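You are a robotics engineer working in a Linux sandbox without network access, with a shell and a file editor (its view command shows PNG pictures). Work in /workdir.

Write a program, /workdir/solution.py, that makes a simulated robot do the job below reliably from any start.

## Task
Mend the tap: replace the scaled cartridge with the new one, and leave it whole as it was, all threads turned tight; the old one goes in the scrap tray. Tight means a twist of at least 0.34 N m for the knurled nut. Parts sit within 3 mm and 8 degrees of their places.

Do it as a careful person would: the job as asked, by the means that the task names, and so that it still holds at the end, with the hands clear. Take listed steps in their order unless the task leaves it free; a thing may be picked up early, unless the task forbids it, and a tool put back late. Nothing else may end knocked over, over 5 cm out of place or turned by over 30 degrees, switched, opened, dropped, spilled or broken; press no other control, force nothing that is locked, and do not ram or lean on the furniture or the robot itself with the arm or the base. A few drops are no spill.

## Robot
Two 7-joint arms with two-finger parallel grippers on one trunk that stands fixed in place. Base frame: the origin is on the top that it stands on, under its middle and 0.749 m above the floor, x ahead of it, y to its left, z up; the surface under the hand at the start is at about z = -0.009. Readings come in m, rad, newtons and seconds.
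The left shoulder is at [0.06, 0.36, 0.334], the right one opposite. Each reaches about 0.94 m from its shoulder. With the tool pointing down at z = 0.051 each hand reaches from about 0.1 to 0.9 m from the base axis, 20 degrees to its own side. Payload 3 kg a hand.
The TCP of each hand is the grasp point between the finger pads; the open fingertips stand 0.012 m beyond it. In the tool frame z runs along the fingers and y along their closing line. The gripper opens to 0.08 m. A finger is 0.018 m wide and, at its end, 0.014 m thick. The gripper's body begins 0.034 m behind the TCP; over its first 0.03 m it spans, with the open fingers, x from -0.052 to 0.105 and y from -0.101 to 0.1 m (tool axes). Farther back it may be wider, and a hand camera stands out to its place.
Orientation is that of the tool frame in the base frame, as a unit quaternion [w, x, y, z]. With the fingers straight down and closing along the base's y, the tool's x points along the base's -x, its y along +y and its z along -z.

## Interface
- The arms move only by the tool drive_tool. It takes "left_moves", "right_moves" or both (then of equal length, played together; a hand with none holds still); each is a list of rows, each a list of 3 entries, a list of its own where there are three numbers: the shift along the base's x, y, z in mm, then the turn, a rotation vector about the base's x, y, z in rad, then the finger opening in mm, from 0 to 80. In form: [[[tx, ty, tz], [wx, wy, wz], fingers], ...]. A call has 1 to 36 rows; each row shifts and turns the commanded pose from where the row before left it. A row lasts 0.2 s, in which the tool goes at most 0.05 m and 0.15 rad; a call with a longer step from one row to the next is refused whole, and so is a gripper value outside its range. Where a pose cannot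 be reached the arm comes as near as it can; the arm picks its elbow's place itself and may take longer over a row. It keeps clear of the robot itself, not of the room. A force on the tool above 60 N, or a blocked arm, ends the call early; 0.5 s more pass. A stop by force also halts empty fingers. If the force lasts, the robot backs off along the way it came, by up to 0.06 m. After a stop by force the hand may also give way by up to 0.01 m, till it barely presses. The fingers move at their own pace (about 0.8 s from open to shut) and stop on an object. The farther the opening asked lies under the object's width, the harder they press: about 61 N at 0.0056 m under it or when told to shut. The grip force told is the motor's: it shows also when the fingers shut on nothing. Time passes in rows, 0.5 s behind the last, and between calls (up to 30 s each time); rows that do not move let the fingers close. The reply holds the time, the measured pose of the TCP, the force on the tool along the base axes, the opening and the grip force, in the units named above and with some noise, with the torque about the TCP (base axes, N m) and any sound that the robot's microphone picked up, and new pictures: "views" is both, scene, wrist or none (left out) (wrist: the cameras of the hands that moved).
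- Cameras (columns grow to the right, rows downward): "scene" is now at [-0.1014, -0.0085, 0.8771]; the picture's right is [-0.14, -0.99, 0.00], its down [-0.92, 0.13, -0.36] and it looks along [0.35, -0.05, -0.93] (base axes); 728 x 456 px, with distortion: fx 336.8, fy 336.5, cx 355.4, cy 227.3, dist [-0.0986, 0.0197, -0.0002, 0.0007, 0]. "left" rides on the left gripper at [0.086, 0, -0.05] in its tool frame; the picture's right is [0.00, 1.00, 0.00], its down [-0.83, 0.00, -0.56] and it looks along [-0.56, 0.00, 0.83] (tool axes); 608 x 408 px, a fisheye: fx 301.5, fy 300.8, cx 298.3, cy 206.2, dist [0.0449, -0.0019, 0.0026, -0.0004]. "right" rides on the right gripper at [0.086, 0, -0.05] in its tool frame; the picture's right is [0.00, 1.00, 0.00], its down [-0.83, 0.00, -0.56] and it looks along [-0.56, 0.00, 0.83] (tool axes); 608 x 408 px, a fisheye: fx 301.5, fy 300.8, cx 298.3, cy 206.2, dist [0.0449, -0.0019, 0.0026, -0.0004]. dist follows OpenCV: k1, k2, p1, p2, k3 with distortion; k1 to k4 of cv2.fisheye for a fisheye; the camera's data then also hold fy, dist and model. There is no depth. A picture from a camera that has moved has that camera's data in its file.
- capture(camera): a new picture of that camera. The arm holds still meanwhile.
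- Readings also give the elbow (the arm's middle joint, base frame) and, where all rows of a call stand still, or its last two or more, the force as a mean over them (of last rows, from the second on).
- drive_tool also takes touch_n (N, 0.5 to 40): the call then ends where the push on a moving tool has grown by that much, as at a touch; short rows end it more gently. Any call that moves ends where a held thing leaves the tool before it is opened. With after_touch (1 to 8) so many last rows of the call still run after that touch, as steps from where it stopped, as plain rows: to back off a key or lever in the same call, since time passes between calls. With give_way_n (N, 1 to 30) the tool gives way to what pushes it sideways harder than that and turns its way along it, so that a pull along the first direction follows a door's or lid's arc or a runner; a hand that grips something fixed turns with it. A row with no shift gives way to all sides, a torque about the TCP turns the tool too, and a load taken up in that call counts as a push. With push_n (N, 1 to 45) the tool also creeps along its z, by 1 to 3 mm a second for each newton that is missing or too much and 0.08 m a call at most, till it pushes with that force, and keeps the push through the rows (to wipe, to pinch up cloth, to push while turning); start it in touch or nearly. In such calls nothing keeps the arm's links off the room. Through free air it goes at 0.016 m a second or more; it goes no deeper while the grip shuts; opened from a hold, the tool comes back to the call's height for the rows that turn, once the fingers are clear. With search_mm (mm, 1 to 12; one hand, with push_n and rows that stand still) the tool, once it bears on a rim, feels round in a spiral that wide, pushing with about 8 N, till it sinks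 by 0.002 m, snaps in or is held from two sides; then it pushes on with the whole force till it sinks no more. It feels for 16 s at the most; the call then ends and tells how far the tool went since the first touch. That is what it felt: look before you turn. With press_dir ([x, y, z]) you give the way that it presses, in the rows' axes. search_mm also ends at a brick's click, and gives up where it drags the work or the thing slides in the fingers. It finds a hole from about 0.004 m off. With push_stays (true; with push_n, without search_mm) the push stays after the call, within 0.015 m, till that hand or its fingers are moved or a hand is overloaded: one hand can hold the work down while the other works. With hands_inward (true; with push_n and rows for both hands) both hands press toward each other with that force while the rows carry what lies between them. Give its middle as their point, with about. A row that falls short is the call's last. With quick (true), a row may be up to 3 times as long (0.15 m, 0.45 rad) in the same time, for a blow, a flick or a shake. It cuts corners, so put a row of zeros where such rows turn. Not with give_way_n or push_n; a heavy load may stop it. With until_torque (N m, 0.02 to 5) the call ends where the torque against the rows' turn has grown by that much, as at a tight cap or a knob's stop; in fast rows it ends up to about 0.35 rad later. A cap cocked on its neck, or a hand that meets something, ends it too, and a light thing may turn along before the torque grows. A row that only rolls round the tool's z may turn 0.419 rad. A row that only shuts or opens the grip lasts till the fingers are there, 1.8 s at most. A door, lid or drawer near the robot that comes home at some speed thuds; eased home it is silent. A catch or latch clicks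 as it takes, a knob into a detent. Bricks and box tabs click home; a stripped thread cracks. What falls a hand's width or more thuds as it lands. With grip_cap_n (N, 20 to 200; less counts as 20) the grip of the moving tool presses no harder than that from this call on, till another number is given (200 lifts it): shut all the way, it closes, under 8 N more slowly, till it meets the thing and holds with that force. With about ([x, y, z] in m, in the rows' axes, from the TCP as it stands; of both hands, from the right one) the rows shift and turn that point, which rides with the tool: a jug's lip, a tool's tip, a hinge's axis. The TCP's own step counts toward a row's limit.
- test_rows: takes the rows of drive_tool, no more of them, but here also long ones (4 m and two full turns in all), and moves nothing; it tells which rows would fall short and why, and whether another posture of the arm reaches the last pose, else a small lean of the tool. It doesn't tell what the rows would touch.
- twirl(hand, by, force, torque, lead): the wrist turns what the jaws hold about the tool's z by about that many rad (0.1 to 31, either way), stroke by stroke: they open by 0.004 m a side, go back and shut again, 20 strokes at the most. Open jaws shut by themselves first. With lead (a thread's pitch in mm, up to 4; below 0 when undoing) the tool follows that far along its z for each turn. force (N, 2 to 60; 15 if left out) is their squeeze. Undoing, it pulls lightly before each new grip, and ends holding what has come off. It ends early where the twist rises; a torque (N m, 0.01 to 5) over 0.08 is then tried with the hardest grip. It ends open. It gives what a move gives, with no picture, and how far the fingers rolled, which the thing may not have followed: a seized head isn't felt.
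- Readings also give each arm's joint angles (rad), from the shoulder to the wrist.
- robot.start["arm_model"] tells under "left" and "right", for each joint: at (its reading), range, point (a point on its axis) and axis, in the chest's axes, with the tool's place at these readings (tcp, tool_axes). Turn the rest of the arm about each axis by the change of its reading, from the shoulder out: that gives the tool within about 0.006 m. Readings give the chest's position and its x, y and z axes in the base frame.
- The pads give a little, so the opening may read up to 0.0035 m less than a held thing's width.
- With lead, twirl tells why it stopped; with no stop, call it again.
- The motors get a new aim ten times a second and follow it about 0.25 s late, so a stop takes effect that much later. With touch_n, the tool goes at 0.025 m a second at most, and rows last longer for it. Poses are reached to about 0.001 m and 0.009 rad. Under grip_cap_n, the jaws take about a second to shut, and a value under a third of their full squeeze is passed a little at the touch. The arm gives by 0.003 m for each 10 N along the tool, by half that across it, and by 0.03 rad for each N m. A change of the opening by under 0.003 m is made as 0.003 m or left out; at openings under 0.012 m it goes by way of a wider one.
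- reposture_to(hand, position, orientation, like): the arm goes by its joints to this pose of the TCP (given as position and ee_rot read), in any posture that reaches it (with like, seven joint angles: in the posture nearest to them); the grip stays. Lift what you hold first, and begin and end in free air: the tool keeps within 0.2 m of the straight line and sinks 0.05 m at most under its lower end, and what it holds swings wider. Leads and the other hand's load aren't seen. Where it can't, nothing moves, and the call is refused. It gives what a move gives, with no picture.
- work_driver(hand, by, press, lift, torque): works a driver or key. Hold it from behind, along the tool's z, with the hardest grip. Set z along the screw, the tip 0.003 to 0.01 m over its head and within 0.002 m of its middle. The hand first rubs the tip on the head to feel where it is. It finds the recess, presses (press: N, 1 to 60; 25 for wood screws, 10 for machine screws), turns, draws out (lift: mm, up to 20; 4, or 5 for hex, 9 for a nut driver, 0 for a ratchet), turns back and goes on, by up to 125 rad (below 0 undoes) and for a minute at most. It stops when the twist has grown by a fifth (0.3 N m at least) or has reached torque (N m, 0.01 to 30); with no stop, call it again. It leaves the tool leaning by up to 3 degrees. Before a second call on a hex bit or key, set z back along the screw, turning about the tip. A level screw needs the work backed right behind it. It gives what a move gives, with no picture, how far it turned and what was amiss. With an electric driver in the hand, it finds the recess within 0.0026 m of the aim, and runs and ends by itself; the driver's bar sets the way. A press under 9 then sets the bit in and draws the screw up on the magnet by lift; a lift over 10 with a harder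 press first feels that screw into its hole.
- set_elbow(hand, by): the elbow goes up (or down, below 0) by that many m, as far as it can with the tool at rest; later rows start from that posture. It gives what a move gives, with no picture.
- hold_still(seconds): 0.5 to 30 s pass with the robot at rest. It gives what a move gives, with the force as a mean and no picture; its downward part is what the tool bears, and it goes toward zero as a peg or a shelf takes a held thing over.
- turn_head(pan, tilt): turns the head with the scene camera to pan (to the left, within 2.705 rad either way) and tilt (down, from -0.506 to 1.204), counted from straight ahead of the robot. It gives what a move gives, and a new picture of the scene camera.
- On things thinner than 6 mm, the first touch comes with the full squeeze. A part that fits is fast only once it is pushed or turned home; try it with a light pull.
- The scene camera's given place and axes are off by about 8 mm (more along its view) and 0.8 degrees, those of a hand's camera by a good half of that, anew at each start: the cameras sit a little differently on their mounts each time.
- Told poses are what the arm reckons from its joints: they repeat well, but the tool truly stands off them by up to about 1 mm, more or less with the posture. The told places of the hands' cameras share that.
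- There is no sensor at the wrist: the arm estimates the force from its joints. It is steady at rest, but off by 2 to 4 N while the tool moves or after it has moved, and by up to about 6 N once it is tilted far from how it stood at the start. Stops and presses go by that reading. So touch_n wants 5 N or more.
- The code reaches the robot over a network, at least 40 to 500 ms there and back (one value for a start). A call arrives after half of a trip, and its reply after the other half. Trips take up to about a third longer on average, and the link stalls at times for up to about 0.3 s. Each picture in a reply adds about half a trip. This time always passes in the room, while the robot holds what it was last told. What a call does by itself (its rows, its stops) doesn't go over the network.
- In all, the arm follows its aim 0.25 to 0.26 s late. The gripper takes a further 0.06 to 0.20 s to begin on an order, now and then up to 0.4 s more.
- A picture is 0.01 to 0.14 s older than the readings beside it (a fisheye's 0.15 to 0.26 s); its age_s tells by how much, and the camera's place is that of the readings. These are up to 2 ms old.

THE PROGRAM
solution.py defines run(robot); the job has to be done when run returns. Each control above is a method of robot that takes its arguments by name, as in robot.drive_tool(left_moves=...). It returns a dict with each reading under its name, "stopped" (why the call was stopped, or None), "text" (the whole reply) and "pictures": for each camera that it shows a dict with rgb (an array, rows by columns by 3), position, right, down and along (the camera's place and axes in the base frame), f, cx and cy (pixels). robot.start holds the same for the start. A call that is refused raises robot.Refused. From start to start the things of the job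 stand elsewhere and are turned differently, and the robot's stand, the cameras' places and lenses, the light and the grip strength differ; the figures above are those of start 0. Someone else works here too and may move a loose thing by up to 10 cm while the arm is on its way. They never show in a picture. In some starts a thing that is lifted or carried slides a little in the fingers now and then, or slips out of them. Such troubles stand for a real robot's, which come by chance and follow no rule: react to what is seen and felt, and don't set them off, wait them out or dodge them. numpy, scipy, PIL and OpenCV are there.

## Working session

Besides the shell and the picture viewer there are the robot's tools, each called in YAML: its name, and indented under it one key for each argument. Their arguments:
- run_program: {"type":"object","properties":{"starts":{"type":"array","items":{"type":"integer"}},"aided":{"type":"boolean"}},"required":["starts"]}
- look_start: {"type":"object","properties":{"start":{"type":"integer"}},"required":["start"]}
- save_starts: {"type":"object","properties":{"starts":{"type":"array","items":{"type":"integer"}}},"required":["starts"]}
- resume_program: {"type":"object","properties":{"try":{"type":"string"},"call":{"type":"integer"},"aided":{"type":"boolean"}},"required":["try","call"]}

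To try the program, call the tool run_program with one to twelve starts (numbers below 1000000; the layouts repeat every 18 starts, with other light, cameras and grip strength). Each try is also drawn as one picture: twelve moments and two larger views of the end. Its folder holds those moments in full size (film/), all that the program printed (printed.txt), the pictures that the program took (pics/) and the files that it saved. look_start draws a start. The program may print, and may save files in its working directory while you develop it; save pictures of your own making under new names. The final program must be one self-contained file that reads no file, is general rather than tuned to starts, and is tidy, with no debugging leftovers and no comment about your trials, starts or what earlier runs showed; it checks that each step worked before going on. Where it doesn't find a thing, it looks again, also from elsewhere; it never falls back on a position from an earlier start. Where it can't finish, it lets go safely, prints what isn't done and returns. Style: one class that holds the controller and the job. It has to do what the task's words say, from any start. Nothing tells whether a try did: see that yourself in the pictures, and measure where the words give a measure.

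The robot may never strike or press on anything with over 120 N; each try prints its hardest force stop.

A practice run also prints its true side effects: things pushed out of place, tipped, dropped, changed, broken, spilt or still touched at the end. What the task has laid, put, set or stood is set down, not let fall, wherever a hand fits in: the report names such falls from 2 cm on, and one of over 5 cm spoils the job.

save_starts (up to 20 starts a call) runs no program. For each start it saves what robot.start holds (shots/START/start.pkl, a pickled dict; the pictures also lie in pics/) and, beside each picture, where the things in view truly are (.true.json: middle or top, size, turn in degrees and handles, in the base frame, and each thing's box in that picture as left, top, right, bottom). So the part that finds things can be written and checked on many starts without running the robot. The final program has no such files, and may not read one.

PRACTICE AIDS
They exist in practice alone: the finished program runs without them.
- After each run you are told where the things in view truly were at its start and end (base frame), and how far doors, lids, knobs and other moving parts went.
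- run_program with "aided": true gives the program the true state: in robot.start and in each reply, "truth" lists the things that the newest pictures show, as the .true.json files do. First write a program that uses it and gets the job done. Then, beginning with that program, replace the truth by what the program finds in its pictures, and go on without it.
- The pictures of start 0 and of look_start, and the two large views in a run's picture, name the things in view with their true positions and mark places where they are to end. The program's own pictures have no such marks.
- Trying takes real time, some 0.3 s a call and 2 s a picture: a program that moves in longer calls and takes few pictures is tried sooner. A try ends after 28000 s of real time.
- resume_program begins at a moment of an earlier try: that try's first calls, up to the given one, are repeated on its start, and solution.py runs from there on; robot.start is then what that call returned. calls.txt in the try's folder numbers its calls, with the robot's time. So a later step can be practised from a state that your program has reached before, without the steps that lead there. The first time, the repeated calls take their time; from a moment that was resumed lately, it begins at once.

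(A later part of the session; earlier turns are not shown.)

```bash
cd /workdir && cat src/a_geom.py src/b_things.py
```

```text
"""Mends a mixer tap: takes it apart, changes the cartridge and builds it up again.

Lengths are in mm and angles in rad. A pose is a 4 x 4 matrix. Shapes are given
at nominal size, with z up from the part's foot; the true size is measured.
"""
import itertools
from types import SimpleNamespace as Record

import cv2
import numpy as np
from scipy.spatial import KDTree
from scipy.spatial.transform import Rotation

UP = np.array([0.0, 0.0, 1.0])


# ---------------------------------------------------------------- poses

def pose(shift=(0, 0, 0), turn=(0, 0, 0)):
    matrix = np.eye(4)
    matrix[:3, :3] = cv2.Rodrigues(np.array(turn, float))[0]
    matrix[:3, 3] = shift
    return matrix


def inverse(matrix):
    result = np.eye(4)
    result[:3, :3] = matrix[:3, :3].T
    result[:3, 3] = -matrix[:3, 3] @ matrix[:3, :3]
    return result


def apply(matrix, points):
    return np.asarray(points, float) @ matrix[:3, :3].T + matrix[:3, 3]


def shifted(matrix, shift):
    return pose(shift) @ matrix


def raised(matrix, height):
    return shifted(matrix, (0, 0, height))


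def turned(matrix, turn, about=None):
    """The pose turned by a rotation vector in base axes, about a point or its own origin."""
    about = matrix[:3, 3] if about is None else np.asarray(about, float)
    return pose(about, turn) @ pose(-about) @ matrix


def turn_between(first, second):
    return Rotation.from_matrix(second[:3, :3] @ first[:3, :3].T).as_rotvec()


def unit(vectors):
    return vectors / np.maximum(np.linalg.norm(vectors, axis=-1, keepdims=True), 1e-9)


def grid(*axes):
    return np.stack(np.meshgrid(*axes, indexing="ij"), -1)


def wrapped(angle, period=2 * np.pi):
    return (angle + period / 2) % period - period / 2


def yaw_of(matrix):
    return np.arctan2(matrix[1, 0], matrix[0, 0])


def lean_of(matrix):
    return np.arccos(np.clip(matrix[2, 2], -1, 1))


def apart(first, second):
    return np.linalg.norm(first[:3, 3] - second[:3, 3])


def aside(point, matrix):
    """How far a point lies from the vertical through a pose."""
    return np.hypot(*(point[:2] - matrix[:2, 3]))


def tool_pose(point, heading, pitch=0.0):
    """Fingers down with the camera facing along heading; pitch above 0 lifts the camera's side."""
    return pose(point, (0, 0, heading)) @ pose(turn=(0, np.pi + pitch, 0))


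def heading_of(tool):
    return np.arctan2(-tool[0, 1], tool[1, 1])


# ---------------------------------------------------------------- shapes

def cone(z0, z1, r0, r1=None, bore=0.0, lines="side low high", at=(0, 0)):
    """A round solid; lines names those of its edges that show in a picture."""
    return Record(round=True, z0=z0, z1=z1, r0=r0, r1=r0 if r1 is None else r1, bore=bore,
                  lines=lines, frame=pose((*at, 0)))


def block(x, y, z, lines="side low high", taper=0.0, frame=None):
    """A box over three ranges, whose top may be narrower by taper on each side."""
    low, high = np.array([x, y, z], float).T
    return Record(round=False, low=low, high=high, taper=taper, lines=lines,
                  frame=pose() if frame is None else frame)


def scaled(shape, scale):
    result = []
    for solid in shape:
        lengths = {name: value * scale for name, value in vars(solid).items() if name not in ("round", "lines", "frame")}
        frame = shifted(solid.frame, (scale - 1) * solid.frame[:3, 3])
        result.append(Record(round=solid.round, lines=solid.lines, frame=frame, **lengths))
    return result


def placed(shape, matrix):
    return [Record(**{**vars(solid), "frame": matrix @ solid.frame}) for solid in shape]


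def distance(shape, points):
    """About how far the points lie outside of the shape (below 0: inside)."""
    nearest = np.full(points.shape[:-1], np.inf)
    for solid in shape:
        local = apply(inverse(solid.frame), points)
        if solid.round:
            radius, z = np.hypot(local[..., 0], local[..., 1]), local[..., 2]
            slope = (solid.r1 - solid.r0) / (solid.z1 - solid.z0)
            wall = (radius - solid.r0 - slope * (z - solid.z0)) / np.hypot(1, slope)
            across = np.maximum(radius - max(solid.r0, solid.r1), solid.bore - radius if solid.bore else -np.inf)
            beyond = np.stack([across, np.maximum(solid.z0 - z, z - solid.z1)], -1)
        else:
            wall = -np.inf
            beyond = np.maximum(solid.low - local, local - solid.high)
            if solid.taper:
                share = (local[..., 2:] - solid.low[2]) / (solid.high[2] - solid.low[2])
                beyond[..., :2] += solid.taper * np.clip(share, 0, 1)
        gap = np.linalg.norm(np.maximum(beyond, 0), axis=-1) + np.minimum(beyond.max(-1), 0)
        nearest = np.minimum(nearest, np.maximum(gap, wall))
    return nearest


def segment(start, end, count):
    share = (np.arange(count)[:, None] + 0.75) / (count + 0.5)
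    start, end = np.asarray(start, float), np.asarray(end, float)
    return start + share * (end - start), np.tile(unit(end - start), (count, 1))


def circle(radius, z, count):
    angle = (np.arange(count) + 0.5) * 2 * np.pi / count
    cos, sin = np.cos(angle), np.sin(angle)
    return np.c_[radius * cos, radius * sin, np.full(count, z)], np.c_[-sin, cos, np.zeros(count)]


def corners(solid, count=24):
    """The lower and the upper rim of a solid, in its own frame."""
    if solid.round:
        return circle(solid.r0, solid.z0, count)[0], circle(solid.r1, solid.z1, count)[0]
    (x0, y0, z0), (x1, y1, z1), t = solid.low, solid.high, solid.taper
    return (np.array([[x0, y0, z0], [x1, y0, z0], [x1, y1, z0], [x0, y1, z0]]),
            np.array([[x0 + t, y0 + t, z1], [x1 - t, y0 + t, z1], [x1 - t, y1 - t, z1], [x0 + t, y1 - t, z1]]))


def skin(shape, spacing=9.0):
    """Points spread over the shape's surface."""
    points = []
    for solid in shape:
        if solid.round:
            levels = np.linspace((solid.r0, solid.z0), (solid.r1, solid.z1), 2 + int((solid.z1 - solid.z0) / spacing))
            local = np.concatenate([circle(r, z, 4 + int(6 * r / spacing))[0] for r, z in levels])
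        else:
            local = grid(*(np.linspace(a, b, 2 + int((b - a) / spacing)) for a, b in zip(solid.low, solid.high)))
            local = local[((local == solid.low) | (local == solid.high)).any(-1)]
        points.append(apply(solid.frame, local))
    return np.concatenate(points)


def grounded(shape, matrix):
    """The pose raised or lowered till the shape rests on the plane z = 0."""
    return raised(matrix, -apply(matrix, skin(shape, 4))[:, 2].min())


def samples_on(length):
    return int(np.clip(length / 2.5, 2, 40))


def outline(shape, eye):
    """Points on the shape's edges and on its contour as seen from eye, with their tangents."""
    points, tangents = [], []
    for solid in shape:
        lines = []
        if solid.round:
            rims = (("low", solid.r0, solid.z0), ("high", solid.r1, solid.z1),
                    ("under", solid.bore, solid.z0), ("mouth", solid.bore, solid.z1))
            lines += [circle(r, z, 8 + samples_on(6 * r)) for name, r, z in rims if name in solid.lines]
            if "side" in solid.lines:
                x, y, z = apply(inverse(solid.frame), eye)
                slope = (solid.r1 - solid.r0) / (solid.z1 - solid.z0)
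                reach = (solid.r0 + slope * (z - solid.z0)) / max(np.hypot(x, y), 1e-6)
                for side in (-1, 1) if abs(reach) < 1 else ():
                    angle = np.arctan2(y, x) + side * np.arccos(reach)
                    way = np.array([np.cos(angle), np.sin(angle)])
                    lines.append(segment([*(solid.r0 * way), solid.z0], [*(solid.r1 * way), solid.z1],
                                         samples_on(solid.z1 - solid.z0)))
        else:
            low, high = corners(solid)
            pairs = {"side": zip(low, high), "low": zip(low, np.roll(low, 1, 0)),
                     "high": zip(high, np.roll(high, 1, 0))}
            for name in solid.lines.split():
                lines += [segment(a, b, samples_on(np.linalg.norm(b - a))) for a, b in pairs[name]]
        points += [apply(solid.frame, line[0]) for line in lines]
        tangents += [line[1] @ solid.frame[:3, :3].T for line in lines]
    return np.concatenate(points), np.concatenate(tangents)


def hidden(shape, points, eye):
    """Which of the points the shape hides from eye."""
    if not len(points):
        return np.zeros(0, bool)
    steps = np.cumsum(np.geomspace(0.9, 14, 48))[:, None]
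    rays = points[:, None] + unit(eye - points)[:, None] * steps
    middle = rays.mean(0)
    span = np.linalg.norm(rays - middle, axis=-1).max()
    return distance([solid for solid in shape if distance([solid], middle).min() < span], rays).min(1) < -0.25


# ---------------------------------------------------------------- the things

BOARD = [block((-62.4, 82.1), (-53, 53), (0.5, 18.9)), block((-3, 23), (-75, 75), (0, 4), "")]
BODY = [cone(18.9, 93.2, 25.6, lines="side"), cone(93.2, 105.3, 20.15, bore=17.2, lines=""),
        block((20, 132.1), (-15.6, 15.6), (36, 56.6), "high", frame=pose(turn=(0, -0.185, 0)))]
CARTRIDGE = [cone(8.7, 35.7, 16.55, lines="side high"), cone(35.7, 48.4, 11.5, lines="side high"), cone(0.3, 8.7, 16.55),
             block((-4.92, 4.92), (-4.92, 4.92), (48.9, 74.1), "side low"),
             block((-4.92, 4.92), (-4.92, 4.92), (74.1, 77.4), "side high", taper=1.4),
             block((-3.35, 3.35), (-19.5, 19.5), (16.3, 23.8))]
NUT = [cone(0, 23.5, 23.27, bore=20.3, lines="side low under"), cone(23.5, 27.15, 23.27, bore=11.9, lines="high mouth")]
RING = [cone(1.4, 7.7, 16.8, bore=11.6, lines="side low high mouth under")]
DOME = [cone(0, 30.7, 25.8, bore=23.8, lines="side low under"), cone(30.7, 35.5, 25.8, 24.6, 22, "side"),
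        cone(35.5, 39.8, 24.6, 22.4, 13.1, "side"), cone(39.8, 43, 22.4, 19.5, 13.1, "side"),
        cone(43, 45.6, 19.5, 15.3, 13.1, "side mouth")]
LEVER = [cone(0, 22.5, 21.07, lines="side high"), cone(22.5, 25.5, 21.07, 14.9, lines="side"),
         cone(25.5, 27.5, 14.9, 5, lines=""), cone(0, 1, 19.3, lines="low"), block((-5, 5), (-5, 5), (0, 1), "low"),
         block((18, 90.3), (-9.7, 9.7), (16.6, 20.8), "low high", frame=pose(turn=(0, -0.128, 0)))]
WHOLE_TAP = BOARD + BODY + placed(DOME, pose(93.1 * UP)) + placed(LEVER, pose(140.6 * UP, (0, 0.03, 0)))
OPEN_TAP = (BOARD + BODY + placed(CARTRIDGE, pose(82.3 * UP)) + placed(NUT, pose(95.4 * UP))
            + placed(RING, pose(122.6 * UP)))
TRAY_RIM = [block((-62.5, 62.5), (-48, 48), (0, 27), "high")]
TRAY = [block((-66, 66), y, (0, 29)) for y in ((-51, -43), (43, 51))]
TRAY += [block(x, (-51, 51), (0, 29)) for x in ((-66, -57), (57, 66))]
TRAY_SPOTS = [(x, y, 4) for x in (0, 25, -25) for y in (0, 13, -13)]
LEAFLET = [block((-7, 60), (-250, 250), (0, 350), frame=pose(turn=(0, 0.56, 0))),
           block((120, 230), (-250, 250), (0, 200))]
WALL = [block((0, 200), (-900, 900), (0, 900))]
ROBOT = [cone(0, 90, 58), block((-40, 65), (-30, 30), (60, 140)), *placed([cone(0, 500, 40)], pose(turn=(0, -0.1, 0))),
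         block((-100, 150), (250, 470), (0, 15)), cone(0, 400, 85, at=(60, 360)),
         block((-100, 150), (-470, -250), (0, 15)), cone(0, 400, 85, at=(60, -360))]

STEM_TOP = 159.7
THREAD_PITCH = 1.5
THREAD_LENGTH = 5.0
TIGHT = 0.34

SHOULDER = np.array([60.0, -360.0, 334.0])
CAMERA_MOUNT = pose((86.2, 0.25, -50.65), (0, -0.5977, 0)) @ pose(turn=(0, 0, np.pi / 2))
FINGERTIP = 12.0
PALM = 34.5
HAND = [block((-31, 31), (-101, 101), (-100, -PALM)), block((31, 105), (-17, 17), (-90, -PALM)),
        block((-52, -31), (-25, 25), (-90, -PALM)), cone(-270, -100, 55)]
HAND_SKIN = skin(HAND, 14)
FOREARM = grid((0, 60, 120), (0, 75)).reshape(-1, 2)
PITCHES = (0, 0.2, -0.2, 0.35, -0.35, 0.55, -0.55, 0.75, -0.75)
TILTS = np.array([tool_pose((0, 0, 0), 0, step / 20) for step in range(-21, 22)])


def dip_of(pitch):
    """How much deeper the fingers' corners reach when the tool is pitched."""
    return FINGERTIP * (np.cos(pitch) - 1) + 9 * abs(np.sin(pitch))


def fingers(opening):
    half = opening / 2
    one = [block((-9, 9), (half, half + 14), (-6, FINGERTIP)), block((-10, 10), (half + 8, half + 21), (-15, -6)),
           block((-11, 11), (half + 12, half + 30), (-PALM, -15))]
    return one + placed(one, pose(turn=(0, 0, np.pi)))


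def pad_edges(opening):
    """The edges of the dark finger pads that stand out in every picture of the hand's camera."""
    lines = (segment((9, 9, -4), (9, 9, 7), 8), segment((9, 2, 9.3), (9, 7, 9.3), 4),
             segment((-9, 2, -5.25), (-9, 6, -5.25), 4))
    points, tangents = (np.concatenate(column) for column in zip(*lines))
    points[:, 1] += opening / 2
    return np.r_[points, points * [1, -1, 1]], np.r_[tangents, tangents * [1, -1, 1]]


def parts_at(scale):
    """The loose parts at their true size.

    seat is the height of a part's foot in the tap. holds are the height and the
    width at which it is gripped: the first when it stands, the others when it
    has tumbled. warmth is the range of its colour, rests are its poses on the
    ground. period is the turn after which it looks the same (0: any turn), spins
    are the hand's headings on it, seatings the turns in which it fits the tap,
    and twists the further turns to try there, one at each attempt.
    """
    def part(name, shape, seat, height, width, waists, warmth, leans=(), squeeze=200, push=8, period=0,
             spins=range(0, 360, 10), seatings=(0,), twists=(0,)):
        shape = scaled(shape, scale)
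        middle = skin(shape)[:, 2].max() / 2 * UP
        rests = [pose()] + [grounded(shape, pose(turn=(0, lean, 0)) @ pose(-middle)) for lean in np.radians(leans)]
        return Record(name=name, shape=shape, skin=skin(shape, 6), seat=seat * scale, width=width * scale,
                      middle=middle, warmth=warmth, holds=[(height, width * scale), *np.multiply(waists, scale)],
                      rests=rests, squeeze=squeeze, push=push, period=np.radians(period), spins=np.radians(spins),
                      seatings=np.radians(seatings), twists=itertools.cycle(np.radians(twists)))

    def under_palm(seat):
        return (STEM_TOP - seat) * scale - PALM + 1.2

    def cartridge(name, warmth):
        return part(name, CARTRIDGE, 82.3, 48.5 * scale + FINGERTIP + 2.5, 9.7, [(31, 33.1), (60, 9.7)], warmth,
                    leans=(90, 79, 103), push=10, period=180, spins=(0, 90, 180, 270), seatings=(0, 180),
                    twists=(0, 6, -6, 90))

    return (part("lever", LEVER, 140.6, 15.5 * scale, 42.1, [(11, 42.1)], (-0.4, 0.3), leans=[184], push=12,
                 period=360, spins=(180, 150, 210, 0, 30, 330), twists=(-1, 3, -5)),
            part("dome cover", DOME, 93.1, under_palm(93.1), 51.6, [(18, 51.6)], (-0.4, 0.25), leans=(90, 180),
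                 squeeze=20, push=16),
            part("stop ring", RING, 122.6, FINGERTIP + 1.3, 32.8, [(4.5, 32.8)], (0.35, 2), squeeze=20),
            part("knurled nut", NUT, 95.4, under_palm(95.4 + THREAD_LENGTH), 46.5, [(13.5, 46.5)], (0.25, 2),
                 leans=(90, 180), seatings=range(0, 360, 20)),
            cartridge("old cartridge", (0.12, 0.8)), cartridge("new cartridge", (-2, -0.05)))


def middle_of(part):
    return apply(part.pose, part.middle)


def is_upright(part):
    return lean_of(part.pose) < 0.15


def facing_of(part):
    """The direction in which a part leans, or else its turn about the vertical."""
    x, y, _ = part.pose[:3, 2]
    return np.arctan2(y, x) if np.hypot(x, y) > 0.15 else heading_of(part.pose)


def gap_for(width):
    return min(width + 24, 80)
```

```bash
cd /workdir && cat src/c_see.py src/d_paths.py
```

```text
# ---------------------------------------------------------------- pictures

MAP_STEP = 4.0
MAP = grid(np.arange(-100, 960, MAP_STEP), np.arange(-720, 660, MAP_STEP), [0.0])[:, :, 0]
WORK_AREA = (MAP[..., 0] > 0) & (MAP[..., 0] < 680) & (np.abs(MAP[..., 1]) < 520)


def told_camera(picture):
    axes = np.stack([picture["right"], picture["down"], picture["along"]], 1)
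    return pose(1000 * np.array(picture["position"]), Rotation.from_matrix(axes).as_rotvec())


def view_of(picture):
    """A picture as brightness, redness and blueness, on log scales so that shade leaves the last two alone."""
    smooth = cv2.GaussianBlur(np.asarray(picture["rgb"], np.float32), (0, 0), 0.7)
    red, green, blue = np.moveaxis(np.log(smooth + 25), -1, 0)
    usable = np.zeros(red.shape, np.float32)
    usable[4:-4, 4:-4] = 1
    if picture["model"] == "fisheye":
        rows, columns = np.indices(red.shape)
        usable *= np.hypot(columns - picture["cx"], rows - picture["cy"]) < 1.08 * picture["f"]
    return Record(lens=picture, camera=told_camera(picture), usable=usable, edge_maps=None,
                  tones=np.dstack([(red + green + blue) / 3, red - green, blue - green]))


def project(view, points):
    """Pixels of points that are given in the camera's frame."""
    lens = view.lens
    x, y, z = np.moveaxis(points, -1, 0)
    k = lens["dist"]
    if lens["model"] == "fisheye":
        radius = np.maximum(np.hypot(x, y), 1e-9)
        angle = np.arctan2(radius, z)
        gain = angle * np.polyval([*k[::-1], 1], np.minimum(angle, 1.5) ** 2) / radius
        u, v = x * gain, y * gain
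    else:
        x, y = x / np.maximum(z, 1), y / np.maximum(z, 1)
        square = x * x + y * y
        gain = np.polyval([k[4], k[1], k[0], 1], square)
        u = x * gain + 2 * k[2] * x * y + k[3] * (square + 2 * x * x)
        v = y * gain + 2 * k[3] * x * y + k[2] * (square + 2 * y * y)
    return np.stack([lens["f"] * u + lens["cx"], lens["fy"] * v + lens["cy"]], -1)


def pixels_of(view, points):
    return project(view, apply(inverse(view.camera), points))


def sample(image, pixels):
    flat = pixels.reshape(len(pixels), -1, 2).astype(np.float32)
    values = cv2.remap(image, flat, None, cv2.INTER_LINEAR, borderMode=cv2.BORDER_REPLICATE)
    return values.reshape(pixels.shape[:-1] + image.shape[2:])


def lookup(layer, points):
    """The values that a layer of the table's map has at the points."""
    return sample(layer, (points - MAP[0, 0])[..., 1::-1] / MAP_STEP)


def silhouette(view, shape, border):
    """The pixels that a shape in the base frame covers, with a border round them."""
    mask = np.zeros(view.usable.shape, np.uint8)
    for solid in shape:
        rims = apply(solid.frame, np.linspace(*corners(solid), 9)).reshape(-1, 3)
        points = apply(inverse(view.camera), np.r_[rims, skin([solid], 40)])
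        points = points[points[:, 2] > 0]
        if len(points):
            cv2.fillConvexPoly(mask, cv2.convexHull(np.clip(project(view, points), -3000, 3000).astype(np.int32)), 1)
    return cv2.dilate(mask, np.ones((2 * border + 1,) * 2, np.uint8)) > 0


def table_map(view, height):
    """The picture laid out on a level plane, with its colours told against that of the table."""
    pixels = pixels_of(view, MAP + height * UP)
    tones, seen = sample(view.tones, pixels), sample(view.usable, pixels) > 0.9
    middle = seen & WORK_AREA
    known = tones[middle if middle.any() else ...].reshape(-1, 3)
    order = np.argsort(known[:, 1] - known[:, 2])
    light, red, blue = np.moveaxis(tones - np.median(known[order[:len(order) // 2]], 0), -1, 0)
    warmth = red - blue
    bare = seen & (np.abs(cv2.blur(warmth, (3, 3))) < 0.13) & (np.abs(light) < 0.5)
    return Record(seen=seen, bare=bare, light=light, red=red * seen, warmth=warmth * seen)


def find_table(room):
    """The part of the map that the table covers, and the pose of the wall along its far edge."""
    _, labels, stats, _ = cv2.connectedComponentsWithStats((room > 12).astype(np.uint8))
    areas = stats[1:, cv2.CC_STAT_AREA]
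    if not len(areas):
        raise RuntimeError("the table is not to be seen")
    bare = np.isin(labels, 1 + np.flatnonzero(areas > 0.15 * areas.max()))
    top = cv2.fillConvexPoly(np.zeros(room.shape, np.uint8), cv2.convexHull(cv2.findNonZero(bare.astype(np.uint8))), 1)
    edges = []
    for yaw in np.radians(range(-35, 36)):
        depths = MAP[bare] @ [np.cos(yaw), np.sin(yaw), 0]
        edges.append((np.sum(depths > depths.max() - 15), pose(turn=yaw * UP) @ pose((depths.max() + 12, 0, 0))))
    return cv2.erode(top, np.ones((9, 9)), borderValue=0), best_of(edges)[1]


def best_stamp(patches, yaws):
    """Where on the table map the masks best fill their rectangles: (mask, x range, y range, weight) each."""
    size = int(max(np.hypot(np.abs(x).max(), np.abs(y).max()) for _, x, y, _ in patches) / MAP_STEP) + 1
    offsets = MAP_STEP * grid(np.arange(-size, size + 1), np.arange(-size, size + 1), [0])[:, :, 0]
    found = []
    for yaw in yaws:
        u, v, _ = np.moveaxis(apply(pose(turn=(0, 0, -yaw)), offsets), -1, 0)
        score = 0
        for mask, x, y, weight in patches:
            kernel = ((u > x[0]) & (u < x[1]) & (v > y[0]) & (v < y[1])).astype(np.float32)
            score += weight * cv2.filter2D(mask.astype(np.float32), -1, kernel / kernel.sum(),
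                                           borderType=cv2.BORDER_CONSTANT)
        found.append((score.max(), pose(MAP.reshape(-1, 3)[score.argmax()], (0, 0, yaw))))
    return best_of(found)


def find_rectangle(mask, bare, half_length, half_width):
    """The pose of a rectangle of the mask with bare table round it, or None."""
    x, y = np.array([-half_length, half_length]), np.array([-half_width, half_width])
    mask, outer = mask & WORK_AREA, [-20, 20]
    score, place = best_stamp([(mask * 1.0 - 0.6 * bare, x, y, 1), (bare * 1.0 - 0.5 * mask, x + outer, y + outer, 1)],
                              np.radians(np.arange(0, 180, 3)))
    return place if score > 0.4 else None


def find_board(table):
    return find_rectangle((table.warmth > 0.36) & (table.red < 0.44), table.bare, 75, 55)


def find_tray(table):
    return find_rectangle(table.red > 0.44, table.bare, 63, 48)


def find_leaflet(table):
    """The middle of the leaflet's lower edge, with x toward its back, or None."""
    paper = (table.warmth > 0.11) & (table.light > -0.15)
    score, place = best_stamp([(paper, (0, 60), (-215, 215), 1), (table.bare, (-30, 0), (-215, 215), 1),
                               (table.bare, (0, 40), (215, 290), 0.2), (table.bare, (0, 40), (-290, -215), 0.2)],
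                              np.radians(np.arange(-50, 51, 2)))
    return place if score > 1.5 else None


def visible_edges(view, shape, place, covers=()):
    """Points and tangents, in the shape's frame, of those edges that the camera can see."""
    points, tangents = outline(shape, apply(inverse(place), view.camera[:3, 3]))
    there = apply(place, points)
    seen = sample(view.usable, pixels_of(view, there)) > 0.9
    seen[seen] = ~hidden(placed(shape, place) + list(covers), there[seen], view.camera[:3, 3])
    return points[seen], tangents[seen]


def traced(view, points, tangents):
    """Pixels and picture normals of edge points that are given in the camera's frame."""
    pixels = project(view, points)
    along = unit(project(view, points + 0.1 * tangents) - pixels)
    return pixels, along[:, ::-1] * [1, -1]


def edge_maps(view):
    """For twelve directions: how clearly an edge with that normal runs by each pixel."""
    if view.edge_maps is None:
        tones = view.tones * np.float32([1, 1.5, 1.5])
        du, dv = cv2.Sobel(tones, -1, 1, 0) / 4, cv2.Sobel(tones, -1, 0, 1) / 4
        uu, uv, vv = (cv2.blur((a * b).sum(-1), (3, 3)) for a, b in ((du, du), (du, dv), (dv, dv)))
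        faint = 0.04 ** 2 + 2 * np.percentile(uu + vv, 30)
        view.edge_maps = np.array([
            np.maximum(((uu - vv) * np.cos(angle) + 2 * uv * np.sin(angle)) / (uu + vv + faint), 0) ** 2 * view.usable
            for angle in np.arange(12) * np.pi / 6], np.float32)
    return view.edge_maps


def edge_layers(view, place, points, tangents):
    """Pixels of edge points that are given in the frame of a pose, and the edge map that goes with each."""
    matrix = inverse(view.camera) @ place
    pixels, normals = traced(view, apply(matrix, points), tangents @ matrix[:3, :3].T)
    return pixels, np.rint(np.arctan2(normals[:, 1], normals[:, 0]) * 12 / np.pi).astype(int)


def edge_strength(view, pixels, layers):
    columns, rows = np.moveaxis(np.clip(np.rint(pixels).astype(int), 0, np.array(view.usable.shape[::-1]) - 1), -1, 0)
    return edge_maps(view)[layers % 12, rows, columns]


def edge_hits(view, shape, place, shifts, covers):
    """How many of the shape's edge points meet an edge at each of the shifts, and how many show apart."""
    points, tangents = visible_edges(view, shape, place, covers)
    if len(points) < 20:
        return np.zeros(len(shifts)), 0
    pixels, layers = edge_layers(view, place, points, tangents)
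    slopes = pixels_of(view, apply(place, points) + np.eye(3)[:, None]) - pixels
    shares = 1 / KDTree(pixels).query_ball_point(pixels, 1.2 * view.lens["f"] / apart(view.camera, place), return_length=True)
    return edge_strength(view, pixels + np.tensordot(shifts, slopes, 1), layers) @ shares, shares.sum()


def match(views, shape, places, ways, covers=()):
    """The best of the poses, each tried with shifts of up to the given vectors either way, and its score."""
    step = min(2.5 * apart(view.camera, places[0]) / view.lens["f"] for view in views)
    shares = grid(*(np.linspace(-1, 1, 2 * int(np.linalg.norm(way) / step) + 3) for way in ways))
    shifts, finds = shares.reshape(-1, len(ways)) @ np.array(ways, float), [(0.0, places[0])]
    for place in places:
        hits, counts = zip(*(edge_hits(view, shape, place, shifts, covers) for view in views))
        scores = sum(hits) / (sum(counts) + 15)
        finds.append((scores.max(), shifted(place, shifts[scores.argmax()])))
    return best_of(finds)


def wall_merit(view, part, place, covers):
    """What the part's wall adds to the merit of a pose: streaks along its axis count for it, a wrong colour against."""
    points = skin(part.shape[:2], 6)
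    there, points = apply(place, points), points * [0.85, 0.85, 1]
    seen = sample(view.usable, pixels_of(view, there)) > 0.9
    seen &= ~hidden(placed(part.shape, place) + covers, there, view.camera[:3, 3])
    if not seen.any():
        return 0
    pixels, layers = edge_layers(view, place, points[seen], UP)
    streaks = np.mean(edge_strength(view, pixels, layers) - edge_strength(view, pixels, layers + 6))
    warmth = np.median(sample(view.tones, pixels) @ [0, 1, -1])
    return 0.3 * streaks - min(abs(warmth - np.clip(warmth, *part.warmth)), 0.25)


def appraise(views, part, place, spread, covers, doubt):
    """Refines a pose of the part; gives how well edges, colour and room bear it out, and the pose."""
    place, support = fit_pose(views, part.shape, place, spread, covers)
    score, _ = match(views, part.shape, [place], [UP], covers)
    overlaps = distance(covers, apply(place, part.skin)).min() < -4
    wall = np.mean([wall_merit(view, part, place, covers) for view in views])
    return (score + support) / 2 + wall - doubt * (1 + overlaps), place


def best_of(finds):
    return max(finds, key=lambda find: find[0])


def clutter(view, known, top, level):
    """Points over the table's top where edges of all directions crowd outside of the known shape, the plainest first."""
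    eye, points = view.camera[:3, 3], MAP + (level + 22) * UP
    over_top = lookup(top, eye + (points - eye) * (eye[2] - level) / (eye[2] - level - 22))
    pixels, unknown = pixels_of(view, points), ~silhouette(view, known, 4)
    layers = (sample(cv2.blur(layer * unknown, (5, 5)) * view.usable, pixels) for layer in edge_maps(view)[::3])
    crowd = np.min([cv2.GaussianBlur(layer * over_top, (0, 0), 14 / MAP_STEP) for layer in layers], 0)
    peaks = (crowd == cv2.dilate(crowd, np.ones((11, 11)))) & (crowd > 0.012)
    return MAP[peaks][np.argsort(-crowd[peaks])]


def nearest_edges(view, pixels, normals, reach):
    """For each pixel: how far along its normal the likeliest edge lies, and how clear it is."""
    offsets = np.arange(-reach - 1.5, reach + 1.6, 0.5)
    along = np.array([-1.5, 0, 1.5])[:, None] * (normals[:, ::-1] * [1, -1])[:, None, None]
    tones = sample(view.tones, pixels[:, None, None] + offsets[:, None, None] * normals[:, None, None] + along).mean(2)
    strength = np.linalg.norm((tones[:, 4:] - tones[:, :-4]) * [1, 1.5, 1.5], axis=-1)
    before, middle, after = strength[:, :-2], strength[:, 1:-1], strength[:, 2:]
    merit = np.sqrt(middle) * np.exp(-0.5 * (offsets[3:-3] / (0.8 * reach)) ** 2)
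    merit *= (middle >= before) & (middle > after)
    best = np.arange(len(pixels)), merit.argmax(1)
    a, b, c = before[best], middle[best], after[best]
    fine = np.clip(0.25 * (c - a) / np.maximum(2 * b - a - c, 1e-9), -0.25, 0.25)
    return offsets[3:-3][best[1]] + fine, (merit[best] > 0) * b ** 2 / (b ** 2 + 0.07 ** 2)


def fit_edges(edges, spread, reaches):
    """Finds the parameters that lay model edges on those of the pictures.

    edges(parameters) gives (view, points, tangents, placing) entries, where
    placing(parameters) is the matrix from the points' frame to the camera's.
    spread tells how far from 0 each parameter is likely to be. Also gives the
    share of the points that found an edge.
    """
    spread = np.asarray(spread, float)
    x, support = np.zeros(len(spread)), []
    for reach in reaches:
        entries = [entry for entry in edges(x * spread) if len(entry[1])]
        for _ in range(3):
            normal, pull, support = np.eye(len(x)), -x, [0] * 10
            for view, points, tangents, placing in entries:
                matrix = placing(x * spread)
                pixels, normals = traced(view, apply(matrix, points), tangents @ matrix[:3, :3].T)
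                miss, clear = nearest_edges(view, pixels, normals, reach)
                nudged = np.array([apply(placing((x + step) * spread), points) for step in 1e-3 * np.eye(len(x))])
                slopes = ((project(view, nudged) - pixels) * normals).sum(-1) / 1e-3
                weights = clear / (1 + (miss / (0.35 * reach)) ** 2)
                normal = normal + (slopes * weights) @ slopes.T
                pull = pull + (slopes * weights) @ miss
                support.extend(clear * (np.abs(miss) < 1))
            x = x + np.linalg.solve(normal, pull)
    return x * spread, np.mean(support)


def fit_pose(views, shape, start, spread, covers=(), frame=None, reaches=(4, 2.5, 2)):
    """Refines a pose by shifts along and turns about the axes of frame; gives it with its support."""
    frame = pose(start[:3, 3]) if frame is None else frame

    def place(x):
        return frame @ pose(x[:3], x[3:]) @ inverse(frame) @ start

    def edges(x):
        return [(view, *visible_edges(view, shape, place(x), covers),
                 lambda x, view=view: inverse(view.camera) @ place(x)) for view in views]

    change, support = fit_edges(edges, spread, reaches)
    return place(change), support


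def find_mount(view, opening):
    """The hand camera's mount, roughly: where it must sit to show the dark finger pads as it does."""
    shifts = grid(*[np.arange(-18, 18.1, 1.2)] * 3).reshape(-1, 1, 3)

    def brightness(*patches):
        points = np.concatenate([grid(*patch).reshape(-1, 3) for patch in patches]) + [0, opening / 2, 0]
        points = np.r_[points, points * [1, -1, 1]]
        return sample(view.tones[..., 0], project(view, apply(inverse(CAMERA_MOUNT), points - shifts)))

    pads = brightness(([9], [2, 7.5], [-3, 2, 8]), ([-8, 0], [2, 5], [-4.5]), ([-4], [0.5], [-2, 4]))
    around = brightness(([9], [10.5, 12], [-2, 2, 7]), ([9], [2, 7], [11]), ([-10], [2, 5], [-6.5]), ([-7], [-2], [-2, 4]))
    contrast = np.minimum(around - pads.mean(1, keepdims=True), 0.5).mean(1) - pads.std(1)
    return shifted(CAMERA_MOUNT, shifts[contrast.argmax(), 0])


def calibrate(sightings, mount, site, scale, reaches):
    """Finds the hand camera's mount and the tap's place and size together.

    sightings pairs each view with the shape, in the tap's frame, that it shows.
    """
    def mounted(x):
        return mount @ pose(x[:3], x[3:6])

    def sited(x):
        return site @ pose(x[6:9], (0, 0, x[9]))

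    def edges(x):
        entries = []
        for view, shape in sightings:
            view.camera = view.tool @ mounted(x)
            entries.append((view, *pad_edges(view.opening), lambda x: inverse(mounted(x))))
            entries.append((view, *visible_edges(view, scaled(shape, scale), sited(x)),
                            lambda x, view=view: inverse(view.tool @ mounted(x)) @ sited(x)
                            @ np.diag([1 + x[10]] * 3 + [1])))
        return entries

    change, support = fit_edges(edges, [2, 2, 2, 0.008, 0.008, 0.008, 5, 5, 5, 0.03, 0.03], reaches)
    return mounted(change), sited(change), scale * (1 + change[10]), support


# ---------------------------------------------------------------- paths

def forearm_of(tool):
    """Points inside the lower end of the right forearm, which bulges to the left; the first is the wrist joint."""
    axis = tool[:3, 2]
    flange = tool[:3, 3] - 207 * axis
    upward = unit(SHOULDER + 800 * UP - flange)
    left = unit(np.cross(axis, upward))
    left *= np.sign(left @ np.cross(upward, UP))
    return flange + 88 * np.cross(left, axis) + FOREARM @ [upward, left]


def wrist_of(tool):
    return forearm_of(tool)[0]


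def reach_to(points):
    return np.linalg.norm((points - SHOULDER)[..., :2], axis=-1)


def bearing_of(point):
    return np.arctan2(point[1] - SHOULDER[1], point[0] - SHOULDER[0])


def easy_heading(point):
    """The heading at which the right wrist is in the middle of its range."""
    return bearing_of(point) + np.pi / 4


def roll_of(tool):
    return wrapped(heading_of(tool) - easy_heading(wrist_of(tool)))


def within_reach(tool):
    return 190 < np.linalg.norm(wrist_of(tool) - SHOULDER) < 725 and abs(roll_of(tool)) < 2.7 and tool[2, 2] < -0.45


def line(start, end, step=35.0):
    """The poses of a straight move; the heading goes round the way that the wrist allows."""
    first, last = (easy_heading(wrist_of(tool)) + roll_of(tool) for tool in (start, end))
    level = turned(start, -first * UP)
    lean, shift = turn_between(level, turned(end, -last * UP)), end[:3, 3] - start[:3, 3]
    count = 1 + int(max(np.linalg.norm(shift) / step, (np.linalg.norm(lean) + abs(last - first)) / 0.145))
    return [shifted(turned(turned(level, share * lean), (first + share * (last - first)) * UP), share * shift)
            for share in np.linspace(0, 1, count + 1)]


def path_through(poses, step=35.0):
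    return [each for start, end in zip(poses, poses[1:]) if not np.allclose(start, end) for each in line(start, end, step)]


def stance(part, in_hand, lean=0.0):
    """The pose near the origin, nearest to that lean, in which the hand can hold the part on or just over the ground."""
    ups = TILTS[:, 2, :3]
    foot, hand = (apply(in_hand, part.skin) @ ups.T).min(0), (HAND_SKIN @ ups.T).min(0) - 5.5
    best = np.argmin(np.abs(np.arccos(np.clip(ups @ in_hand[:3, 2], -1, 1)) - lean) + np.pi * (foot - hand > 14))
    return raised(TILTS[best], -min(foot[best], hand[best])) @ in_hand


def rows_of(path, opening):
    return [[(end[:3, 3] - start[:3, 3]).tolist(), turn_between(start, end).tolist(), float(opening)]
            for start, end in zip(path, path[1:])]


def screw_rows(angle, rise, opening, step=0.4):
    """Rows that turn the tool about the vertical while it rises."""
    count = 1 + int(abs(angle) / step)
    return [[[0, 0, float(rise / count)], [0, 0, float(angle / count)], float(opening)]] * count
```

```bash
cd /workdir && sed -n 296,540p src/e_job.py
```

```text
        if score > 0.3:
            self.tray = tray
        return score > 0.3

    def search_tray(self):
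        if not any(self.spot_tray(view) for view in self.lookouts(self.site if self.tray is None else self.tray)):
            raise RuntimeError("the scrap tray is not to be seen")

    def ground_at(self, point):
        """What lies under a point, and at what height."""
        table = self.site[2, 3]
        if distance(placed(scaled(BOARD[:1], self.scale), self.site), np.array([*point[:2], table + 9])) < 0:
            return "board", table + BOARD[0].high[2] * self.scale
        if self.tray is not None and distance(placed(TRAY_RIM, self.tray), np.array([*point[:2], table + 9])) < 0:
            return "tray", table + 4
        return "table", table

    def fit_on_ground(self, part, views, point, reach):
        """How well the part fits the views when it rests within reach of the point, and in what pose."""
        foot, covers, finds = np.array([*point[:2], self.ground_at(point)[1]]), self.obstacles([part]), []
        for tumbled, rest in enumerate(part.rests if self.attempt else part.rests[:1]):
            period, sectors = (2 * np.pi, 5) if abs(rest[2, 2]) < 0.9 else (part.period, 1)
            for yaws in np.array_split(heading_of(part.pose) + np.arange(0, period + 0.01, 0.15), sectors):
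                guesses = [pose(foot, yaw * UP) @ rest for yaw in yaws]
                _, place = match(views, part.shape, guesses, [(reach, 0, 0), (0, reach, 0)], covers)
                _, place = match(views, part.shape, [place], [(8, 0, 0), (0, 8, 0)], covers)
                spread = (3, 3, 0.3, 0.003, 0.003, 0.1 if period else 0.001)
                merit, place = appraise(views, part, place, spread, covers, 0.05 * bool(tumbled))
                middle = apply(place, [part.middle])
                has_room = distance(covers, middle + 5 * UP)[0] > 3 and lookup(self.top, middle)[0]
                finds.append((merit * has_room, place))
        return best_of(finds)

    def fit_on_tap(self, part, views):
        """How well the part fits the views in its seat, or else lodged over it, and in what pose."""
        seat, covers = pose(self.site[:3, 3] + part.seat * UP, heading_of(part.pose) * UP), self.obstacles([part])
        lodged = raised(seat, 18)
        cases, finds = [([seat], [7 * UP], (0.4, 0.4, 2, 0.02, 0.02, 0.05), 0),
                        ([lodged], np.diag([4, 4, 14]), (1.5, 1.5, 2, 0.06, 0.06, 0.05), 0.12)], []
        if self.attempt:
            tilted = [turned(lodged, turn, apply(lodged, part.middle * 0.45))
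                      for lean in (0.15, 0.3, 0.5, 0.7, 0.9, 1.1) for turn in circle(lean, 0, int(35 * lean))[0]]
            cases.append((tilted, np.diag([8, 8, 12]), (2, 2, 2, 0.1, 0.1, 0.1), 0.14))
        for places, ways, spread, doubt in cases:
            _, place = match(views, part.shape, places, ways, covers)
            merit, place = appraise(views, part, place, spread, covers, doubt)
            finds.append((merit, raised(place, max(seat[2, 3] - place[2, 3], 0))))
        return best_of(finds)

    def sight(self, part, views):
        """Looks for a part close to where it is thought to be, and notes where it is."""
        if part.where == "tap":
            merit, place = self.fit_on_tap(part, views)
        else:
            merit, place = self.fit_on_ground(part, views, middle_of(part), 16)
        if merit > 0.3:
            part.pose = place
        return merit > 0.3

    def spot(self, parts, view, wanted=lambda point: True, least=0.34):
        """Tries the parts on whatever unknown the view shows at wanted points, and notes the one that fits."""
        known = self.obstacles() + (placed(self.held.shape, self.held.pose) if self.held else [])
        points = filter(wanted, clutter(view, known, self.top, self.site[2, 3]))
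        finds = [(*self.fit_on_ground(part, [view], point, 30), part)
                 for point in itertools.islice(points, 6) for part in parts]
        finds = [(merit, place, part) for merit, place, part in finds
                 if merit > least and (part.where == "lost" or apart(place, part.pose) > 10)]
        if finds:
            _, place, part = best_of(finds)
            part.pose, part.where = place, self.ground_at(apply(place, part.middle))[0]
        return bool(finds)

    def spot_newcomer(self, view, place, handled):
        """Whether one of the other waiting parts has come to stand near a place."""
        others = [part for part in self.parts if part.where == "table" and part is not handled]
        return self.spot([part for part in others if apart(part.pose, place) < 210], view,
                         lambda point: aside(point, place) < 100, 0.45)

    def search(self, part, wanted=lambda point: True):
        """Looks from one place after the other till a view shows the part, and gives that view."""
        for view in self.lookouts(part.pose):
            if self.spot([part], view, wanted):
                return view
        raise RuntimeError(f"the {part.name} is not to be seen")

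    def check_grip(self, view):
        """Measures whether the held part has slid along the fingers or shifted and turned between them."""
        part, tool = self.held, view.tool
        start, (x, y, z) = tool @ self.grip.in_hand, tool[:3, :3].T
        leaning = [turned(start, angle * y, tool[:3, 3]) for angle in np.radians(range(-24, 25, 3))]
        finds = []
        for places, ways, spread, doubt in (([start], [z], (0.3, 0.3, 0.3, 0.002, 0.002, 0.002), 0),
                                            ([start], [11 * z], (0.3, 0.3, 2, 0.002, 0.002, 0.002), 0.05),
                                            (leaning, [9 * x, 9 * z], (2, 0.3, 2, 0.005, 0.05, 0.002), 0.22)):
            score, place = match([view], part.shape, places, ways)
            place, support = fit_pose([view], part.shape, place, spread, frame=tool)
            if len(ways) == 1:
                place = shifted(start, z * (z @ (place[:3, 3] - start[:3, 3])) * (doubt > 0))
            finds.append(((score + support) / 2 - doubt, place))
        part.pose = best_of(finds)[1]
        self.grip.in_hand = inverse(tool) @ part.pose

    # ------------------------------------------------------------ handling

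    def bring(self, part, goal):
        """Takes a part from wherever it is to the table, the tray or its seat in the tap."""
        self.straighten_arm()
        tried_often = self.held and self.attempt % 3 == 0
        if not self.held:
            self.grip = self.approach(part, goal)
            if self.grip:
                self.pick(part)
            elif part.where == goal == "tray":
                return
            else:
                self.pull_free(part)
                raise RuntimeError(f"the hand could not get at the {part.name}")
        self.lift_clear()
        if goal != "table" and (tried_often or not self.suits(part, goal, self.grip)):
            self.set_down(part, "table")
            raise RuntimeError(f"the {part.name} needs another grip")
        if goal == "tap":
            self.insert(part)
        else:
            self.set_down(part, goal)

    def lowest_grip(self):
        """The height under which the palm would meet the cartridge's stem."""
        return self.site[2, 3] + STEM_TOP * self.scale - PALM + 1.2

    def over_tap(self):
        """The height at which a part's foot passes freely over the tap."""
        has_stem = "tap" in (self.old.where, self.new.where)
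        return self.site[2, 3] + (STEM_TOP if has_stem else BODY[1].z1) * self.scale + 18

    def tools_at(self, part, height):
        """Poses of the tool that have the part between the fingers at that height over its foot, the best first."""
        point, in_tap, options = apply(part.pose, height * UP), part.where == "tap" and is_upright(part), []
        if in_tap and aside(point, self.site) < 1.5:
            point[:2] = self.site[:2, 3]
        point[2] = max(point[2], self.lowest_grip() if in_tap else self.ground_at(point)[1] + FINGERTIP + 1.3)
        spins = part.spins if abs(part.pose[2, 2]) > np.cos(0.15) else (0, np.pi)
        pitches = (0,) if in_tap and part is not self.old else PITCHES
        for (rank, spin), pitch in itertools.product(enumerate(spins), pitches):
            tool = tool_pose(point + dip_of(pitch) * UP, facing_of(part) + spin, pitch)
            lift = max(self.site[2, 3] + 5.5 - apply(tool, HAND_SKIN)[:, 2].min(), 0)
            if within_reach(tool) and lift <= (0 if is_upright(part) else 5):
                in_hand = inverse(tool) @ part.pose
                slant = np.pi - lean_of(in_hand) + 3 * lean_of(stance(part, in_hand))
                change = np.linalg.norm(turn_between(self.measured(), tool))
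                cost = 8 * slant + self.awkwardness(tool) + 0.5 * change + rank * (part is self.lever)
                options.append((cost, raised(tool, lift)))
        return [tool for _, tool in sorted(options, key=lambda option: option[0])]

    def grips(self, part):
        """Grips that would hold the part where it is and have room to get there, the best first."""
        stack = [other for other in self.parts if other.where == "tap"] if part.where == "tap" else [part]
        holds = part.holds[:1] if lean_of(part.pose) < 0.9 else part.holds[1:]
        for (play, margin), (height, width) in itertools.product(((24, 4), (11, 1)), holds):
            opening = min(width + play, 80)
            for tool in self.tools_at(part, height):
                if self.is_clear(line(tool, raised(tool, 62), 15), opening, margin, stack):
                    yield Record(tool=tool, in_hand=inverse(tool) @ part.pose, width=width, opening=opening,
                                 square=is_upright(part))

    def go_above(self, part, goal):
        """Takes the open hand over a grip, if possible one that suits the goal; gives it, and whether it had to move."""
        suited = (grip for grip in self.grips(part) if self.suits(part, goal, grip))
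        for grip in itertools.chain(suited, self.grips(part)):
            here, above = self.measured(), raised(grip.tool, 62)
            if apart(here, above) < 6 and np.linalg.norm(turn_between(here, above)) < 0.12:
                return grip, False
            if self.travel(above, grip.opening, [grip.tool]):
                return grip, True
        return None, False

    def approach(self, part, goal):
        """Brings the hand over a part till a fresh picture shows it right below; gives the grip, if there is one."""
        views, empty = [], []

        def untried(point):
            return all(aside(point, place) > 25 for place in empty[1:])

        if part.where == "lost" and self.attempt % 3 == 2:
            part.where, part.pose = "tap", raised(self.site, part.seat)
        for _ in range(8):
            if part.where == "lost":
                views = [self.search(part, untried)]
            grip, moved = self.go_above(part, goal)
            if not moved and len(views) >= (1 if grip else 2):
                return grip
            view = self.look() if grip else next(self.lookouts(part.pose))
            views = [*views[-2:], view]
            if not self.sight(part, views):
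                part.where, views = "lost", [view]
                empty.append(pose(middle_of(part)))
                self.spot([part], view, untried, 0.45)
            elif part.where != "tap":
                self.spot_newcomer(view, part.pose, part)
        raise RuntimeError(f"the {part.name} is not where it seemed to be")

    def pull_free(self, part):
        """Presses on a part with the shut fingers and drags it to where the hand has more room."""
        others, points = self.obstacles([part]), apply(part.pose, part.skin)
        crest = np.array([*apply(part.pose, part.middle * 0.6)[:2], points[:, 2].max() + FINGERTIP])
        least = min(distance(others, points).min(), 0) - 1
        shifts = [shift for length in (40, 80, 120) for shift in circle(length, 0, 24)[0]
                  if lookup(self.top, np.array([crest + shift]))[0]
                  and distance(others, np.linspace(points, points + shift, 10)).min() > least]
        shifts.sort(key=lambda shift: np.linalg.norm(shift) / 4 + abs(reach_to(crest + shift) - 500) / 2
                    - min(distance(others, crest + shift), 85))
        tools = (tool_pose(crest + dip_of(pitch) * UP, easy_heading(crest) + roll, pitch)
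                 for pitch in PITCHES for roll in sorted(np.arange(-2.6, 2.7, 0.2), key=abs))
        tools = [tool for tool in tools if within_reach(tool) and self.is_clear([tool, raised(tool, 40)], 0, 2, [part])]
        for shift, tool in itertools.product(shifts, tools[:20]):
            way = [raised(tool, 40), tool, shifted(tool, shift), shifted(tool, shift + 120 * UP)]
            if self.is_clear(path_through(way), 0, 2, [part]) and self.travel(way[0], 0, way[1:]):
                part.where = "lost"
                if self.lower(tool, beyond=9, step=2) > -7:
                    start = self.measured()
                    self.move(shifted(start, shift), 4, push_n=8, press_dir=[0, 0, -1])
                    part.pose = shifted(part.pose, self.measured()[:3, 3] - start[:3, 3])
                    self.settle(part)
                self.rise(40)
                return
        part.where = "lost"

    def pick(self, part):
        grip = self.grip
        self.opening = grip.opening
        self.move(raised(grip.tool, 54))
        if self.lower(grip.tool) > (3 if grip.square else 6):
            self.rise(raised(grip.tool, 62)[2, 3] - self.measured()[2, 3])
            raise RuntimeError(f"the hand met something on its way down to the {part.name}")
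        self.set_fingers(0, grip_cap_n=min(part.squeeze + 15 * self.attempt * (part.where == "tap"), 200))
        if not -5 < self.width() - grip.width < (3 if grip.square else 8):
            self.set_fingers(grip.opening)
            self.rise(62)
            part.where = "lost" if self.attempt % 2 else part.where
            raise RuntimeError(f"the fingers missed the {part.name}")
        if part is self.nut and part.where == "tap" and grip.tool[2, 3] < self.lowest_grip() + 6:
            part.pose = self.unscrew()
        self.take(part)

    def take(self, part):
```

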